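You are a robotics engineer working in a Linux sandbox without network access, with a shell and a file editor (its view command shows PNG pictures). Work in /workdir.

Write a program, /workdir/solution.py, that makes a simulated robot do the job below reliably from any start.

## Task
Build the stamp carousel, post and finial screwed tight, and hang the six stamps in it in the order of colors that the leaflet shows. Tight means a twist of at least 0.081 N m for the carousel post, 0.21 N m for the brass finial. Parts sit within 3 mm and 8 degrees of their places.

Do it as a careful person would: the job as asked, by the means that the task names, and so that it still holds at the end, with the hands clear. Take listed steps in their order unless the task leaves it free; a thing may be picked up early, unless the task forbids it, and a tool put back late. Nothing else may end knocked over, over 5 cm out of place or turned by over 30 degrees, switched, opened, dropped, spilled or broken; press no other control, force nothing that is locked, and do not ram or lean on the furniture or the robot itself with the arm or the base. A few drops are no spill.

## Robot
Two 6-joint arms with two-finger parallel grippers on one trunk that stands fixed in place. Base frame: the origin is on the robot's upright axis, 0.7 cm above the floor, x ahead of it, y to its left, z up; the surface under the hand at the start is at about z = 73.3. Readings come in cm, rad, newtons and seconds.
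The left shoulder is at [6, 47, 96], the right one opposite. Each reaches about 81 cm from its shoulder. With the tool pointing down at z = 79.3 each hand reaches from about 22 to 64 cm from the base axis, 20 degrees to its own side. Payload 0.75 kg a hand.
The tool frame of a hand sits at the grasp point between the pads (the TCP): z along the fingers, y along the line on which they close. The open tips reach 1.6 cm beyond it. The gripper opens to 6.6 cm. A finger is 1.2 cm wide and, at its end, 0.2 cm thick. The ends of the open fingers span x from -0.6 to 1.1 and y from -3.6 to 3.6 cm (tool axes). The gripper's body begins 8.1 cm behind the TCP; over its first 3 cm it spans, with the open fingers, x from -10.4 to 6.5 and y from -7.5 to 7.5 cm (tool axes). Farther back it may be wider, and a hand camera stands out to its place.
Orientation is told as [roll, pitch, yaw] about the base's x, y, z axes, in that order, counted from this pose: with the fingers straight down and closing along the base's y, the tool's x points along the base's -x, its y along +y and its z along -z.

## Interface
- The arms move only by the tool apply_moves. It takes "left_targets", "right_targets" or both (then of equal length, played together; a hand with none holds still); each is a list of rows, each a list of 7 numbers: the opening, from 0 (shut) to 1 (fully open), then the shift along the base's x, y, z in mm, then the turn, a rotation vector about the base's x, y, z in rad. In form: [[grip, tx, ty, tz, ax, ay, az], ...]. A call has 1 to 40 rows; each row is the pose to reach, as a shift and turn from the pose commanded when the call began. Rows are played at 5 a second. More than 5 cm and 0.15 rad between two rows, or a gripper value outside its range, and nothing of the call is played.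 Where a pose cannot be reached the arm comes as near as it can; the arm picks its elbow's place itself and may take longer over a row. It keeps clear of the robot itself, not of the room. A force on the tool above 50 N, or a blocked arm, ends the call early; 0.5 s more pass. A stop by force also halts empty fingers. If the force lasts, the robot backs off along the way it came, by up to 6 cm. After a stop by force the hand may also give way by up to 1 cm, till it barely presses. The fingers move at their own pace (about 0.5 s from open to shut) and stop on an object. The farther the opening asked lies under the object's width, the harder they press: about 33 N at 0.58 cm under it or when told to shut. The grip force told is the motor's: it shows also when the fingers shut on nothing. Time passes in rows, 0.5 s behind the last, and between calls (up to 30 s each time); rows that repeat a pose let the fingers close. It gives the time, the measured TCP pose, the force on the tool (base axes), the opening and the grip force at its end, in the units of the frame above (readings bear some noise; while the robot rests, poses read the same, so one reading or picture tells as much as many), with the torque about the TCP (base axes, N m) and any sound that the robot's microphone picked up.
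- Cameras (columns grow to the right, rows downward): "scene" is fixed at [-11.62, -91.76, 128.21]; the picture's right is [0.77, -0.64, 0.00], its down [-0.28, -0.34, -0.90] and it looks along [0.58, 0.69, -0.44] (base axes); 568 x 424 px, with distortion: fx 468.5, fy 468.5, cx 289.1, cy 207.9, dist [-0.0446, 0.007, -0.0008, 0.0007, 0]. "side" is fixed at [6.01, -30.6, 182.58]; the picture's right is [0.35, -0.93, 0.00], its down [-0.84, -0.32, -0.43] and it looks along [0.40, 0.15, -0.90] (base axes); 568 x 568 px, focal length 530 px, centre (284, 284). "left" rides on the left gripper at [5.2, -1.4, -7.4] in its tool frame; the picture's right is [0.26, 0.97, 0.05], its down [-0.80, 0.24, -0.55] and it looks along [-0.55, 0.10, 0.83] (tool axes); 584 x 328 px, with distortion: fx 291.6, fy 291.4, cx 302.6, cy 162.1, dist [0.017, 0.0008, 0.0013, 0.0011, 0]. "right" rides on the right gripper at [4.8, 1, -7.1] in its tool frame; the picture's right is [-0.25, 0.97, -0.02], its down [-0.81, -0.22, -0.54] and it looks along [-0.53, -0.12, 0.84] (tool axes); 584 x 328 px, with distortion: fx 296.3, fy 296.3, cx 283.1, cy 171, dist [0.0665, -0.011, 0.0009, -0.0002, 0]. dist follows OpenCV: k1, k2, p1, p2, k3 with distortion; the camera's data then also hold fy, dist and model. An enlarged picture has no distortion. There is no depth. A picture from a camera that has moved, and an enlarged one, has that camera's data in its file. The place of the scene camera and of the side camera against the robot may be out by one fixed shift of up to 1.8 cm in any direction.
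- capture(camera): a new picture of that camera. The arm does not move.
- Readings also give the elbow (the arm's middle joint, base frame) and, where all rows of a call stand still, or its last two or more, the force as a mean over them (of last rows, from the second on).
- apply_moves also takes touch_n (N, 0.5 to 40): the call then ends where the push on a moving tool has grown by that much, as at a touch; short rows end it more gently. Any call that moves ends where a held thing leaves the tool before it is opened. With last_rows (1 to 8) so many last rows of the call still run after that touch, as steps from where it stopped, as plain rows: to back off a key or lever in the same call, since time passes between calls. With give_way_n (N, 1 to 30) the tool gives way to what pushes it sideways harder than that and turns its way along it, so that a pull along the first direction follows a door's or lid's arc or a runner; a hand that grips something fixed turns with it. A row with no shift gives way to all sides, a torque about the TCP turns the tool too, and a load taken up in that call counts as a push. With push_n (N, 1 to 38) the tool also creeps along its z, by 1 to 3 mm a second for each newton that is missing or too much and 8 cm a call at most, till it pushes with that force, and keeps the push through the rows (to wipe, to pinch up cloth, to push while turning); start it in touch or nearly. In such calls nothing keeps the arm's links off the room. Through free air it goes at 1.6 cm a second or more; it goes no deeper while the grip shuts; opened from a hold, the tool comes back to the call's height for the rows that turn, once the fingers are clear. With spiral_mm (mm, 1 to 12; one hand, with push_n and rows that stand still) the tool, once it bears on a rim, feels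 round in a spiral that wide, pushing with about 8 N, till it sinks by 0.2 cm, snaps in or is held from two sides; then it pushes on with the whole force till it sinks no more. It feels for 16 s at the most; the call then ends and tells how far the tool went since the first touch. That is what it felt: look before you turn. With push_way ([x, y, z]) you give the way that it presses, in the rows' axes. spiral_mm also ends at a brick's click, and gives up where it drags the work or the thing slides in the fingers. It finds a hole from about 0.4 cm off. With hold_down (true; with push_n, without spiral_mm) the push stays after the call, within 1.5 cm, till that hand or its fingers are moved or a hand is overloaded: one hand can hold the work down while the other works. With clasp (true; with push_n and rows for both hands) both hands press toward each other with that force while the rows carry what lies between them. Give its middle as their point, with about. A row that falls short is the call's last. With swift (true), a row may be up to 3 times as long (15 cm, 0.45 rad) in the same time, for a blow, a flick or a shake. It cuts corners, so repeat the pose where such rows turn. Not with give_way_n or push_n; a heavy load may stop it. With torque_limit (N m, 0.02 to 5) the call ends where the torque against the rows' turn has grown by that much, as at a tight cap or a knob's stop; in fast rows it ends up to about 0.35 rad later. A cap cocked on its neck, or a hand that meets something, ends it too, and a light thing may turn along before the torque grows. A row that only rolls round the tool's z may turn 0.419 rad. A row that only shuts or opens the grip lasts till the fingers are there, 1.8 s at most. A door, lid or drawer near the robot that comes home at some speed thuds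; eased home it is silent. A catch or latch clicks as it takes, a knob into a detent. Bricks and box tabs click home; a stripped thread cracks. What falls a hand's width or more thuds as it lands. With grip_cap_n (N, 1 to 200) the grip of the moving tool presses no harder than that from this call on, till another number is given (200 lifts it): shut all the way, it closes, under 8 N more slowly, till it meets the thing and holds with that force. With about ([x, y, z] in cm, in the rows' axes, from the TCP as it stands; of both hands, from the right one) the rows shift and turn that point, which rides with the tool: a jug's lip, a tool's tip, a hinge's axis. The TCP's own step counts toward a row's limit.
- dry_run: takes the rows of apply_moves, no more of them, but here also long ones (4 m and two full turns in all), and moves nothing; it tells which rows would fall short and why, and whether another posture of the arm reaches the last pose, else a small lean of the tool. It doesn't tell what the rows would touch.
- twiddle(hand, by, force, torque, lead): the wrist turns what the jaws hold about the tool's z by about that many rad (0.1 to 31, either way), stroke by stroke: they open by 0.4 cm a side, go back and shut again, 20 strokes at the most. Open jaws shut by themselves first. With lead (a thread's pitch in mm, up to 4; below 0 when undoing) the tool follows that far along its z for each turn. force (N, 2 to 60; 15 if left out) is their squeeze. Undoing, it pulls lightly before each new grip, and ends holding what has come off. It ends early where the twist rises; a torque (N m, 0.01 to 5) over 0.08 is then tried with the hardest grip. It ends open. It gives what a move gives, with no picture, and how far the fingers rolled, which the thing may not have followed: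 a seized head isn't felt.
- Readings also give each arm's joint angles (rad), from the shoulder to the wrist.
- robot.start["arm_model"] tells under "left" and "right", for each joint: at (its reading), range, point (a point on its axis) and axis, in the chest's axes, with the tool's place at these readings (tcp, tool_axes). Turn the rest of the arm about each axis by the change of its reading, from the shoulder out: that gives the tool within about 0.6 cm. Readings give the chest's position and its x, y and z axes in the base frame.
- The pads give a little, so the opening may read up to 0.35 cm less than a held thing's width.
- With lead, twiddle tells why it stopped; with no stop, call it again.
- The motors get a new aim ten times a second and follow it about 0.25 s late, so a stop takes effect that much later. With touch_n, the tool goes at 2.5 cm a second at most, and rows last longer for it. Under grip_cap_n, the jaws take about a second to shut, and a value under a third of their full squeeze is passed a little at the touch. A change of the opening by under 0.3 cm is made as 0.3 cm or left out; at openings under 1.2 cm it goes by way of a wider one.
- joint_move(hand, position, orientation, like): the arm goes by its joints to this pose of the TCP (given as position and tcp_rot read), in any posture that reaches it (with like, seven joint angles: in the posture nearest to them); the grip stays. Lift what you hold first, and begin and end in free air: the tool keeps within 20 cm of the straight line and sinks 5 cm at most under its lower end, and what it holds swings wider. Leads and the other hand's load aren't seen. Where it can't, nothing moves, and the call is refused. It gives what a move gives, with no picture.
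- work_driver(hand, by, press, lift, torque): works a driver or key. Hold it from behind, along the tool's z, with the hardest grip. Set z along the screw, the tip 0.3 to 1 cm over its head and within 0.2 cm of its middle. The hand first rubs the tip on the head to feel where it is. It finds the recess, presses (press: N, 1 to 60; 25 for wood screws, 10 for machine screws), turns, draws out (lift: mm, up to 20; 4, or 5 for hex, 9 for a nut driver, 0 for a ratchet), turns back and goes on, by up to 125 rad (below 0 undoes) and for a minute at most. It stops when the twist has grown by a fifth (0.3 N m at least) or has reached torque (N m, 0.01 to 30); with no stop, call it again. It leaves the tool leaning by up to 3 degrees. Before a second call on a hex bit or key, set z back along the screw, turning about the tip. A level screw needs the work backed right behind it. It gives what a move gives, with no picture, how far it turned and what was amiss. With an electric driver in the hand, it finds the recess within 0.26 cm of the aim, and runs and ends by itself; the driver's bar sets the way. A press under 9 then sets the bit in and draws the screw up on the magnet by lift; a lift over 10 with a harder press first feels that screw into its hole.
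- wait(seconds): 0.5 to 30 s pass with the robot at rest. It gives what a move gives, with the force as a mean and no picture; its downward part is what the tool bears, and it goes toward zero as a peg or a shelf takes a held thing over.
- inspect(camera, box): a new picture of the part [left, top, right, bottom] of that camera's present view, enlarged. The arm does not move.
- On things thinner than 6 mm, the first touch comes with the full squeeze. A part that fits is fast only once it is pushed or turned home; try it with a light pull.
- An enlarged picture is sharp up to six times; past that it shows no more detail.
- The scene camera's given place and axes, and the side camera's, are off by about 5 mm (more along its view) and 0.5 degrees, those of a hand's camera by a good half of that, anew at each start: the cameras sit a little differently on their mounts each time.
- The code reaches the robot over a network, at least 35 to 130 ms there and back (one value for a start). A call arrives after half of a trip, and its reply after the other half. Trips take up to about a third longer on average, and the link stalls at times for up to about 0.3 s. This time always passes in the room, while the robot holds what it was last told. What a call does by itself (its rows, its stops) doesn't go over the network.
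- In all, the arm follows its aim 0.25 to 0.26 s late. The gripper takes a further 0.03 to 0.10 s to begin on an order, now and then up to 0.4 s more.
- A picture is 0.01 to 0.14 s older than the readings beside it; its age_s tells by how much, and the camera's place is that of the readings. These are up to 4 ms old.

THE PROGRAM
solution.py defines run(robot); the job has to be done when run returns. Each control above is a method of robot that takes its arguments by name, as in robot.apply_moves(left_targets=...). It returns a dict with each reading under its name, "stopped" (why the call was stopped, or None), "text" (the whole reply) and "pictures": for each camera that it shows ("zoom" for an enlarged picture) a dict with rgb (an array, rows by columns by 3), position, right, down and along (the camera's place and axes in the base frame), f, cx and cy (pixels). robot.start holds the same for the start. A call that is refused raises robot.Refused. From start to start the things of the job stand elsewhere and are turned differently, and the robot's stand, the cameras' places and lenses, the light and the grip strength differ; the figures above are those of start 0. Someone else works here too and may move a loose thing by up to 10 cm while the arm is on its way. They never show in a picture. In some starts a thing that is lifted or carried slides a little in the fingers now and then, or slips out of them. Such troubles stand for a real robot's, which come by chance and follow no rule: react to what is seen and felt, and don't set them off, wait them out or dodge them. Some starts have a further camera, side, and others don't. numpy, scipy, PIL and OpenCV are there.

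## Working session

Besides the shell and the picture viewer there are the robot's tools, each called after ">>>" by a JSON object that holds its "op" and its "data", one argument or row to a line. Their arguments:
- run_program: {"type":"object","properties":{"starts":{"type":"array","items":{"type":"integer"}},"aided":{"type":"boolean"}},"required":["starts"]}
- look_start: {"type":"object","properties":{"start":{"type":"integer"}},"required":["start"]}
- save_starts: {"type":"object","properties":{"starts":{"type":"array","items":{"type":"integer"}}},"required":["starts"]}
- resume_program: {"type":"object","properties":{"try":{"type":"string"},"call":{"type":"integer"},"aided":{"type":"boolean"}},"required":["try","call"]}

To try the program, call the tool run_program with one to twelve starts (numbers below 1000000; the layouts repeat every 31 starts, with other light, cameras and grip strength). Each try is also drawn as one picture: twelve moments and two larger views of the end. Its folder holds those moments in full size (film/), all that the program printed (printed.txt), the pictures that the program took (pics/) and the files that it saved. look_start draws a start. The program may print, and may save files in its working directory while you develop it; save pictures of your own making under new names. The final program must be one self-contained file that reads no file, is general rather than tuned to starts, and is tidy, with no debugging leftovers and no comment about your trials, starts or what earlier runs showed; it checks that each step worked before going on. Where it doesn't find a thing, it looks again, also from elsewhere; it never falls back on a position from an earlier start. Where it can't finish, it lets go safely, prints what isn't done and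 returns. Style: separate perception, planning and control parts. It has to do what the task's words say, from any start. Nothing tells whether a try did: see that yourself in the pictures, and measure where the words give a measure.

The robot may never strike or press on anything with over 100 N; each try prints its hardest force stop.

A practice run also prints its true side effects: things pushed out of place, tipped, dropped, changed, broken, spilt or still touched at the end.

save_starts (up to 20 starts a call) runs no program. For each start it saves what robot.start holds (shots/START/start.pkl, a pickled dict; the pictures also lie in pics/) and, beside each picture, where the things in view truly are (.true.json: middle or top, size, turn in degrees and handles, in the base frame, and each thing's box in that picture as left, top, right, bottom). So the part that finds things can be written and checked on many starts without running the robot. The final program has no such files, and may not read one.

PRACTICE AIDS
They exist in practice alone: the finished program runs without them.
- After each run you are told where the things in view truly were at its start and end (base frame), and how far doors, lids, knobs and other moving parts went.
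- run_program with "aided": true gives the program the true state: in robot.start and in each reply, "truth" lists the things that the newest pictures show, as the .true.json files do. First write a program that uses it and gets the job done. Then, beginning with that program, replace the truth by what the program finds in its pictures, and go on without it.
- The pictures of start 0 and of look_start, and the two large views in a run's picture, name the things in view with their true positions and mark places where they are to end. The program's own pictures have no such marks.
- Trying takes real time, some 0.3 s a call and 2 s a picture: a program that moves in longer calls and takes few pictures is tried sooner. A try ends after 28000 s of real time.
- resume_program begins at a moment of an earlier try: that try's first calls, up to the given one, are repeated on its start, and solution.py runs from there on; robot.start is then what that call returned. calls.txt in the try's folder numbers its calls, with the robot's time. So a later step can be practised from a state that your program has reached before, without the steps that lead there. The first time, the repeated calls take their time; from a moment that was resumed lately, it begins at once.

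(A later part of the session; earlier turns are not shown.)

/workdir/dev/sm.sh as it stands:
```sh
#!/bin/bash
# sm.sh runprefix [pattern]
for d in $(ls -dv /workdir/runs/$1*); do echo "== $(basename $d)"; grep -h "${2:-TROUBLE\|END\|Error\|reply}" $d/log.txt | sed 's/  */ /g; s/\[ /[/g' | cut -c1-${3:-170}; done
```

```bash
cd /workdir/dev && ./sm.sh 035 "TROUBLE\|END\|Error\|heard" 110
```

```text
== 035_start7
[725] TROUBLE the disc is not where it was seen
[813] TROUBLE the disc is not where it was seen
[904] TROUBLE the yellow stamp does not go into its slot
[1039] TROUBLE the yellow stamp does not go into its slot
[1318] END []
== 035_start8
[604] TROUBLE the disc is not where it was seen
[736] TROUBLE the red stamp does not go into its slot
[824] TROUBLE the disc is not where it was seen
[1074] END []
== 035_start9
[307] TROUBLE the post is not where it was seen
[396] TROUBLE the post is not where it was seen
[485] TROUBLE the post is not where it was seen
[573] TROUBLE the post is not where it was seen
[662] TROUBLE the post is not where it was seen
[755] TROUBLE the post is not where it was seen
[844] TROUBLE the post is not where it was seen
[847] END ['screw the post tight', 'put the disc on', 'screw the finial tight', 'hang the green stamp', 'hang 
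== 035_start10
[844] END []
== 035_start11
[999] END []
== 035_start12
[157] TROUBLE the post is not in the fingers
[910] END []
== 035_start14
[340] TROUBLE the disc does not come to rest on the post's shoulder
[437] TROUBLE the finial leans otherwise than it seemed to
[449] TROUBLE the fingers missed the finial
[511] TROUBLE the fingers missed the finial
[1026] TROUBLE no good grip on the yellow stamp was found
[1401] END []
== 035_start23
[588] TROUBLE there is no way to take the green stamp to its place
[594] TROUBLE the finial is not where it was seen
[733] TROUBLE not found: the foot
[867] TROUBLE not found: the foot
[1001] TROUBLE not found: the foot
[1135] TROUBLE not found: the foot
[1269] TROUBLE not found: the foot
[1403] TROUBLE not found: the foot
[1432] TROUBLE the right arm has no free way
[1568] TROUBLE not found: the foot
[1702] TROUBLE not found: the foot
[1836] TROUBLE not found: the foot
[1970] TROUBLE not found: the foot
[2104] TROUBLE not found: the foot
[2238] TROUBLE not found: the foot
[2279] TROUBLE the disc is not where it was seen
[2428] TROUBLE not found: the foot
[2562] TROUBLE not found: the foot
[2696] TROUBLE not found: the foot
[2830] TROUBLE not found: the foot
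[2964] TROUBLE not found: the foot
[3098] TROUBLE not found: the foot
[3120] TROUBLE the disc is not where it was seen
[3267] TROUBLE not found: the foot
[3401] TROUBLE not found: the foot
[3535] TROUBLE not found: the foot
[3669] TROUBLE not found: the foot
[3803] TROUBLE not found: the foot
[3937] TROUBLE not found: the foot
[3958] TROUBLE the disc is not where it was seen
[4105] TROUBLE not found: the foot
[4239] TROUBLE not found: the foot
[4373] TROUBLE not found: the foot
[4507] TROUBLE not found: the foot
[4641] TROUBLE not found: the foot
[4775] TROUBLE not found: the foot
[4791] TROUBLE the disc is not where it was seen
[4939] TROUBLE not found: the foot
[5073] TROUBLE not found: the foot
[5207] TROUBLE not found: the foot
[5341] TROUBLE not found: the foot
[5475] TROUBLE not found: the foot
[5609] TROUBLE not found: the foot
[5611] END ['hang the green stamp', 'hang the yellow stamp', 'hang the red stamp', 'hang the black stamp', 'ha
```

```bash
cd /workdir/dev && wc -l src/*.py && ./sm.sh 035 "TROUBLE\|END\|Error\|heard" 130 | head -120
```

```text
    38 src/00_head.py
   163 src/10_geom.py
   172 src/15_shapes.py
   212 src/20_views.py
   199 src/25_fit.py
    65 src/30_leaflet.py
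   374 src/35_scene.py
    79 src/40_plan.py
    46 src/42_viewpoints.py
   269 src/44_transfers.py
   201 src/50_arm.py
   207 src/55_hand.py
   244 src/60_skills.py
   189 src/70_job.py
  2458 total
== 035_start7
[725] TROUBLE the disc is not where it was seen
[813] TROUBLE the disc is not where it was seen
[904] TROUBLE the yellow stamp does not go into its slot
[1039] TROUBLE the yellow stamp does not go into its slot
[1318] END []
== 035_start8
[604] TROUBLE the disc is not where it was seen
[736] TROUBLE the red stamp does not go into its slot
[824] TROUBLE the disc is not where it was seen
[1074] END []
== 035_start9
[307] TROUBLE the post is not where it was seen
[396] TROUBLE the post is not where it was seen
[485] TROUBLE the post is not where it was seen
[573] TROUBLE the post is not where it was seen
[662] TROUBLE the post is not where it was seen
[755] TROUBLE the post is not where it was seen
[844] TROUBLE the post is not where it was seen
[847] END ['screw the post tight', 'put the disc on', 'screw the finial tight', 'hang the green stamp', 'hang the yellow stamp', '
== 035_start10
[844] END []
== 035_start11
[999] END []
== 035_start12
[157] TROUBLE the post is not in the fingers
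[910] END []
== 035_start14
[340] TROUBLE the disc does not come to rest on the post's shoulder
[437] TROUBLE the finial leans otherwise than it seemed to
[449] TROUBLE the fingers missed the finial
[511] TROUBLE the fingers missed the finial
[1026] TROUBLE no good grip on the yellow stamp was found
[1401] END []
== 035_start23
[588] TROUBLE there is no way to take the green stamp to its place
[594] TROUBLE the finial is not where it was seen
[733] TROUBLE not found: the foot
[867] TROUBLE not found: the foot
[1001] TROUBLE not found: the foot
[1135] TROUBLE not found: the foot
[1269] TROUBLE not found: the foot
[1403] TROUBLE not found: the foot
[1432] TROUBLE the right arm has no free way
[1568] TROUBLE not found: the foot
[1702] TROUBLE not found: the foot
[1836] TROUBLE not found: the foot
[1970] TROUBLE not found: the foot
[2104] TROUBLE not found: the foot
[2238] TROUBLE not found: the foot
[2279] TROUBLE the disc is not where it was seen
[2428] TROUBLE not found: the foot
[2562] TROUBLE not found: the foot
[2696] TROUBLE not found: the foot
[2830] TROUBLE not found: the foot
[2964] TROUBLE not found: the foot
[3098] TROUBLE not found: the foot
[3120] TROUBLE the disc is not where it was seen
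[3267] TROUBLE not found: the foot
[3401] TROUBLE not found: the foot
[3535] TROUBLE not found: the foot
[3669] TROUBLE not found: the foot
[3803] TROUBLE not found: the foot
[3937] TROUBLE not found: the foot
[3958] TROUBLE the disc is not where it was seen
[4105] TROUBLE not found: the foot
[4239] TROUBLE not found: the foot
[4373] TROUBLE not found: the foot
[4507] TROUBLE not found: the foot
[4641] TROUBLE not found: the foot
[4775] TROUBLE not found: the foot
[4791] TROUBLE the disc is not where it was seen
[4939] TROUBLE not found: the foot
[5073] TROUBLE not found: the foot
[5207] TROUBLE not found: the foot
[5341] TROUBLE not found: the foot
[5475] TROUBLE not found: the foot
[5609] TROUBLE not found: the foot
[5611] END ['hang the green stamp', 'hang the yellow stamp', 'hang the red stamp', 'hang the black stamp', 'hang the white stamp',
```

```bash
cd /workdir/dev && cat src/60_skills.py src/70_job.py
```

```text
# ======================================================================================
# Control: joining the parts
# ======================================================================================

def search_pattern(*radii):
    """No shift, then rings of level shifts."""
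    return [np.zeros(3)] + [radius * heading(angle) for ring, radius in enumerate(radii, 1)
                            for angle in np.arange(6 * ring) * np.pi / 3 / ring]


class Screwing:
    """Screws the post onto the foot, or the finial onto the post, stroke by stroke."""

    FIRST_ROLL, STROKE = -2.4, 4.7
    PRESS, HARD_PRESSES = 3.0, (7.0, 12.0, 18.0, 18.0)
    RISE, RESERVE = 0.06, 0.075     # N m: the twist that shows that a part is down, and what is added to be sure

    def __init__(self, hand, name):
        self.hand, self.arm, self.scene = hand, hand.arm, hand.scene
        self.name, self.screw = name, SCREWS[name]
        self.drag, self.angle = [], 0.0

    def _over_stud(self, shift):
        """The pose of the load with its mouth at a shift from the top of the stud, and the wrist wound back."""
        mouth = self.scene.stud_top(self.name) + shift
        return make_pose(mouth, pointing_down(self.arm.kinematics, mouth, self.FIRST_ROLL) @ self.hand.load.pose)

    def _look_at_both(self, views, level):
        views.append(self.hand.look(level))
        self.scene.measure_carousel(views[-2:], level)
        load = self.hand.load
        if lean(load.pose, -UP) > 0.1 or norm(load.level(0)[:2]) > 0.45:
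            raise Trouble(f"{load} sits askew in the fingers")

    def start(self):
        """Sets the load on the stud and turns it until the thread has centred it and draws it down."""
        hand, views = self.hand, []
        hand.travel(hand.tool_for(self._over_stud(4 * UP)))
        self._look_at_both(views, 0.4)
        hand.carry(self._over_stud(1.0 * UP))
        self._look_at_both(views, 0.2)
        for attempt in range(4):
            hand.carry(self._over_stud(0.3 * UP * (attempt == 0)), 0.2, touching=attempt > 0)
            hand.align(self._over_stud(0.3 * UP * (attempt == 0)))
            hand.require(self.arm.bear(self.PRESS + 2))
            if self._catches(0.18 + 0.04 * attempt):
                hand.require(self.arm.bear(0))
                hand.let_go()
                self.scene.mount(self.name)
                return
            hand.require(self.arm.roll(-self.STROKE - 0.4))
            self.angle = 0.0
        raise Trouble(f"the thread of {hand.load} does not catch")

    def _catches(self, play):
        height = self.arm.pose[2, 3]
        self._turn(1.2)
        sinking = height - self.arm.pose[2, 3]
        try:
            self._look_at_both([], 0.2)
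        except Trouble:
            if not self.hand.grips(self.hand.load):
                raise
            return False
        mouth = self.hand.held.level(0) - self.scene.stud_top(self.name)
        return sinking > 0.025 and norm(mouth[:2]) < play + 0.2 * (mouth[2] < -0.2)

    def finish(self):
        """Runs the part down until the twist rises, and tightens it."""
        hand, presses = self.hand, list(self.HARD_PRESSES)
        while presses:
            turns_left = self.screw.turns - (self.angle + self.STROKE) / (2 * np.pi)
            self._grip_anew(self.FIRST_ROLL, self.screw.off_axis, self.screw.grip_force)
            hand.require(self.arm.bear(self.PRESS))
            seated = self._turn(0.3, watchful=True) if turns_left < 1.2 else self._turn(1.2)
            self._ease_and_open()
            if seated or turns_left < -0.5:
                twist = self._tighten(presses[0])
                if twist > self.screw.tight + (self.RESERVE if len(presses) > 2 else 0.02):
                    return
                if twist > self.RISE or turns_left < -3:
                    presses.pop(0)
        raise Trouble(f"the {self.name} does not get tight")

    def return_to_work(self):
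        """Brings the open fingers over the part, whose thread has caught before."""
        thing = self.scene.things[self.name]
        self.hand.open(opening_for(thing))
        self.hand.travel(pointing_down(self.arm.kinematics, thing.level(thing.shape.height) + 4 * UP, self.FIRST_ROLL))
        self.scene.measure(self.name, [self.hand.look()], freedom(0.5, 0.3))

    def turn_carousel(self, angle):
        """Turns the whole carousel clockwise by its tight finial, for a stroke at most."""
        self.return_to_work()
        self._grip_anew(self.FIRST_ROLL, self.screw.off_axis, 200)
        count = int(np.ceil(min(angle, self.STROKE) / 0.8))
        for step in [min(angle, self.STROKE) / count] * count:
            self.hand.require(self.arm.bear(0) or self.arm.roll(step, 0.1))
            disc = self.scene.things["disc"]
            self.scene.put(disc.at(turned(disc.pose, -step * UP)))
            self.scene.measure_carousel([self.hand.look()], 0.4)
        self._ease_and_open()
        self.hand.back_off()
        self.scene.measure_carousel([self.hand.look()], 0.4)

    def _grip_anew(self, roll, off_axis, force):
        hand, arm = self.hand, self.arm
        hand.require(arm.roll(roll - arm.posture[5] * arm.kinematics.mirror))
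        thing = self.scene.measure(self.name, [hand.look()], freedom(0.25, 0.12))
        tool = (pointing_down(arm.kinematics, thing.level(self.screw.tips) + TIPS * UP, roll)
                @ make_pose([-off_axis, 0, 0]))
        if norm((tool - arm.pose)[:3, 3]) > 0.5:
            hand.move(tool, 0.3)
        arm.settle(tool, TIPS * UP, 0.1, 0.15)
        hand.shut_on(thing, force)

    def _ease_and_open(self):
        self.hand.require(self.arm.bear(0))
        self.hand.open(opening_for(self.scene.things[self.name]))

    def _turn(self, step, watchful=False):
        """Rolls for a stroke. Returns True if it stopped because the twist rose over what free turning takes."""
        count = int(np.ceil(self.STROKE / step))
        for _ in range(count):
            self.hand.require(self.arm.roll(self.STROKE / count))
            self.angle += self.STROKE / count
            if watchful and self._twist(1) > self.RISE - 0.01 and self._twist(4) > self.RISE:
                return True
            self.drag.append(self.arm.twist())
        return False

    def _twist(self, readings):
        return self.arm.twist(readings) - np.median(self.drag)

    def _tighten(self, press):
        """Twists with the hardest grip, leaning on the part so that the foot stays. Returns the twist reached."""
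        self._grip_anew(0.0, PAD_MIDDLE, 200)
        self.hand.require(self.arm.bear(press))
        wanted, twists = self.screw.tight + self.RESERVE, []
        while len(twists) < 25 and max(twists, default=0) <= wanted:
            self.hand.require(self.arm.roll(0.02))
            twists.append(self._twist(4 if self._twist(1) > wanted - 0.02 else 1))
        self._ease_and_open()
        return twists[-1] if twists[-1] > wanted else np.mean(twists[-10:])


def measure_post(hand):
    """Looks at the top of the post from all round, which evens out the camera's errors."""
    scene, views = hand.scene, []
    for roll in (-2.0, 0.0, 2.0):
        top = scene.things["post"].level(SHAPES["post"].height)
        hand.travel(pointing_down(hand.arm.kinematics, top + 3.2 * UP, roll))
        views.append(hand.look())
    scene.measure("post", views, freedom(0.15, 0.15))


def slip_disc_on(hand):
    """Feels with the disc's bore for the top of the post and lowers the disc onto the shoulder."""
    scene = hand.scene
    top = scene.things["post"].level(SHAPES["post"].height)

    def over_post(shift):
        return make_pose(top + shift, straightened(hand.held).pose)

    for shift in search_pattern(0.2, 0.4):
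        hand.carry(over_post(shift + 1.0 * UP))
        hand.look(0.25)
        hand.carry(over_post(shift + 0.3 * UP), 0.2)
        hand.align(over_post(shift + 0.3 * UP))
        hand.carry(over_post(shift - 1.0 * UP), 0.1, touching=True)
        if hand.held.level(0)[2] < top[2] - 0.55:
            break
    else:
        raise Trouble("the disc does not find the post")
    shoulder, here = scene.things["post"].level(POST_SHOULDER)[2], straightened(hand.held).pose
    hand.carry(shifted(here, (shoulder - 0.8 - here[2, 3]) * UP), 0.1, touching=True)
    if not -0.55 < hand.held.level(0)[2] - shoulder < 0.4:
        raise Trouble("the disc does not come to rest on the post's shoulder")
    hand.require(hand.arm.bear(0))
    hand.let_go()
    scene.mount("disc")
    hand.back_off()


class Hanging:
    """Leads a stamp's neck through a slot of the disc and lets the knob down on the seat."""

    def __init__(self, hand, number):
        self.hand, self.scene, self.number = hand, hand.scene, number

    @staticmethod
    def way_out(seat):
        """Shifts from a seat: up, out of the slot, and clear of the disc."""
        return [0.7 * UP, 2.8 * seat[:3, 1] + 0.7 * UP, 3.8 * seat[:3, 1] + 3.5 * UP]

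    def _seat(self, shift=np.zeros(3)):
        return shifted(self.scene.seat_for(self.hand.held, self.number), shift)

    def _stage(self, number):
        return self._seat(self.way_out(self.scene.seat(self.number))[number])

    def bring(self, goal):
        """Brings the load from afar to the mouth of its slot; `goal` tells which way round."""
        hand, scene = self.hand, self.scene
        views = [hand.look_at("disc", hand.tool_for(goal))]
        scene.measure_carousel(views, 0.5)
        hand.travel(hand.tool_for(self._stage(2)))
        hand.carry(self._stage(1))
        scene.measure_carousel(views + [hand.look()], 0.2)
        hand.align(self._stage(1), KNOB_UNDERSIDE, 0.1)

    def lead_out(self):
        for stage in range(3):
            self.hand.carry(self._stage(stage), 0.15, touching=True)

    def let_down(self):
        """Leads the load along the slot, sets it on its seat, and sees from farther off how it sits."""
        hand, scene, name = self.hand, self.scene, self.hand.load.name
        try:
            hand.carry(self._stage(0), 0.12, touching=True)
            view = hand.look()
            if share_in_sight(view, scene.things["disc"], scene.others("disc")) > 0.08:
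                scene.measure_carousel([view], 0.15)
            if norm((hand.held.level(KNOB_UNDERSIDE) - self._seat()[:3, 3])[:2]) > 0.9:
                raise Trouble(f"{hand.load} does not go into its slot")
            hand.align(self._seat(0.3 * UP), KNOB_UNDERSIDE, 0.07)
        except Trouble:
            if hand.grips(hand.load):
                self.lead_out()
            raise
        hand.carry(self._seat(), 0.1, touching=True)
        tool = hand.arm.pose
        hand.let_go()
        views = [hand.look()]
        hand.back_off()
        for sight in ("disc", name):
            views.append(hand.look_at(sight, tool))
            scene.measure_carousel(views, 0.2)
            scene.measure(name, views, freedom(0.15, 0.1, yaw=0.06))
            if scene.sits_well(name, self.number):
                return scene.mount(name)
        raise Trouble(f"{scene.things[name]} does not sit well")


# ======================================================================================
# The job
# ======================================================================================

class Job:
    """The steps of the leaflet, each tried again after a fresh look round if it goes wrong."""

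    TRIES = 7

    def __init__(self, robot):
        link = Link(robot)
        self.arms = [Arm(link, side) for side in SIDES]
        self.hands = {arm.side: Hand(arm) for arm in self.arms}
        self.hands["left"].partner, self.hands["right"].partner = self.hands["right"], self.hands["left"]
        self.scene = self.order = self.site = self.first_seat = self.screwing = None
        self.steps = [("read the leaflet", "leaflet", self.read), ("get the foot into reach", "foot", self.set_foot),
                      ("screw the post tight", "post", self.screw_on), ("put the disc on", "disc", self.put_on),
                      ("screw the finial tight", "finial", self.screw_on)]

    def run(self):
        """Does the steps, and goes on with the other stamps if one can't be hung. Returns the steps not done."""
        failed = []
        while self.steps:
            title, name, step = self.steps[0]
            if not self.insist(step, name):
                if name not in COLOURS:
                    break
                failed.append(title)
            self.steps.pop(0)
        if self.scene and not any(self.attempt(self.clear_hands) for _ in range(3)):
            failed.append("get the hands clear")
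        return failed + [title for title, _, _ in self.steps]

    @staticmethod
    def attempt(action, *arguments):
        """Whether the action ran to its end."""
        try:
            action(*arguments)
        except Exception as trouble:
            print(f"{type(trouble).__name__}: {trouble}.")
            return False
        return True

    def insist(self, step, name):
        for arm in self.arms:
            arm.tried.clear()
        return any(self.attempt(self.try_step, step, name, number) for number in range(self.TRIES))

    def try_step(self, step, name, number):
        if self.scene and (number or name not in self.scene.things):
            self.clear_hands()
            self.look_round([name], number)
        step(name)

    def clear_hands(self):
        for hand in self.hands.values():
            hand.withdraw()

    @staticmethod
    def tour(arm, postures):
        """Pictures from postures high over the table."""
        views = []
        for posture in postures:
            if arm.sweep(np.linspace(arm.posture, posture, 30)[1:]):
                raise Trouble(f"the {arm.side} arm is held up")
            views.append(arm.look())
        arm.sweep(np.linspace(arm.posture, rest_posture(arm), 30)[1:])
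        return views

    def read(self, _):
        """Calibrates the arms on the leaflet and reads the order of the colours."""
        for arm in self.arms:
            arm.glide(shifted(arm.pose, (arm.kinematics.shoulder[2] + 10 - arm.pose[2, 3]) * UP), 1.0)
            self.tour(arm, [])
        views, spot = [], np.array([69.0, -5.0, 87.0])
        for arm in self.arms:
            views += self.tour(arm, leaflet_postures(arm, spot, 10))
        calibration = Calibration(views, [arm.errors for arm in self.arms]).solve()
        self.order, leaflet = read_leaflet(calibration)
        self.scene = Scene(leaflet)
        for hand in self.hands.values():
            hand.scene = self.scene
        self.steps += [(f"hang the {colour} stamp", colour, self.hang) for colour in self.order]

    def look_round(self, needed, number):
        """Finds everything anew; looks from more places, and for odd poses, if something is lost or in doubt."""
        scene, views = self.scene, []
        doubtful = number > 1 or (number and any(name not in scene.things for name in needed))
        for turn in range(3):
            for hand in self.hands.values():
                hand.open(FULL_OPENING)
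                for posture in survey_postures(hand.arm, max(number - 1, 0) + turn):
                    if hand.planner().allows(posture, Planner.MARGIN):
                        hand.go(posture)
                        views.append(hand.look())
                hand.rest()
            missing = Survey(scene, views).run(thorough=doubtful or turn > 0)
            if not missing:
                break
        if set(missing) & {"foot", *needed}:
            raise Trouble("not found: " + ", ".join(str(Thing(name)) for name in missing))
        scene.first_views = scene.first_views or views

    def fetch(self, name, poses, shifts):
        """Gets a thing into a hand that can take it to one of these poses. Returns the hand and the pose."""
        for _ in range(6):
            hop = Transfer(self.scene, self.arms, self.scene.things[name]).first_hop(poses, shifts)
            hand = self.hands[hop.side]
            try:
                hand.pick(hop)
            except Surprise:
                hand.withdraw()
                continue
            hand.arm.tried.append(hop.goal @ hop.grasp)
            if hop.final:
                return hand, hop.goal
            hand.put_down(hop.goal)
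        raise Trouble(f"no good grip on {Thing(name)} was found")

    def set_foot(self, name):
        """Slides the foot to where the arms can build on it."""
        for _ in range(3):
            foot = self.scene.things[name]
            if self.site is None or norm(self.site - foot.level(0)) > 2.5:
                self.site = building_site(self.scene, self.arms)
            way = self.site - foot.level(0)
            if norm(way) < 2.5:
                return
            hop = Transfer(self.scene, self.arms, foot, stud_grasps(foot, way), tight=True).best_grasp([way / 2, way])
            self.hands[hop.side].slide_foot(hop, self.site)
        raise Trouble("the foot does not come into reach")

    def screw_on(self, name):
        if name in self.scene.mounted:
            self.screwing.return_to_work()
        else:
            if name == "post":
                self.set_foot("foot")
            self.screwing = Screwing(self.fetch(name, all_round(self.scene.stud_top(name)), [4 * UP])[0], name)
            self.screwing.start()
        hand = self.screwing.hand
        self.screwing.finish()
        hand.back_off()
        if name == "post":
            measure_post(hand)
        else:
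            self.scene.measure_carousel([hand.look()], 0.6)

    def put_on(self, name):
        if name not in self.scene.mounted:
            hand, goal = self.fetch(name, all_round(self.scene.things["post"].level(POST_SHOULDER)), [5.5 * UP])
            hand.travel(hand.tool_for(shifted(goal, 5.5 * UP)))
            slip_disc_on(hand)

    def hang(self, colour):
        scene = self.scene
        stamps = [scene.things[name].middle for name in COLOURS if name in scene.things and name not in scene.mounted]
        shoulder = min((arm.kinematics.shoulder for arm in self.arms), key=lambda point: norm(stamps - point).sum())
        if self.first_seat is None:     # the far seats are filled first, while no stamps hang in the way
            self.first_seat = max(range(6), key=lambda number: norm(scene.seat(number + 1)[:3, 3] - shoulder))
        number = self.first_seat + self.order.index(colour)
        try:
            hand = self.get_to_slot(colour, number)
        except OutOfReach:
            angle = azimuth(scene.seat(number + 1)[:3, 1]) - azimuth(shoulder - scene.things["disc"].middle)
            if np.cos(angle) > 0.8:
                raise
            self.screwing.turn_carousel(angle % (2 * np.pi))
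            hand = self.get_to_slot(colour, number)
        Hanging(hand, number).let_down()

    def get_to_slot(self, colour, number):
        """Returns a hand that holds the stamp before its slot, or in it."""
        seat = self.scene.seat(number)
        if self.scene.is_in_slot(colour, number):
            hop = Transfer(self.scene, self.arms, self.scene.things[colour]).best_grasp(Hanging.way_out(seat))
            hand = self.hands[hop.side]
            hand.approach(hop)
            hand.seize(colour)
            hand.move(shifted(hand.arm.pose, 0.5 * UP), 0.1, touching=True)
        else:
            hand, goal = self.fetch(colour, [seat, turned(seat, np.pi * UP)], Hanging.way_out(seat))
            Hanging(hand, number).bring(goal)
        return hand


def run(robot):
    left_over = Job(robot).run()
    print("Not done: " + "; ".join(left_over) + "." if left_over else "The carousel is built and the stamps hang in it.")
```

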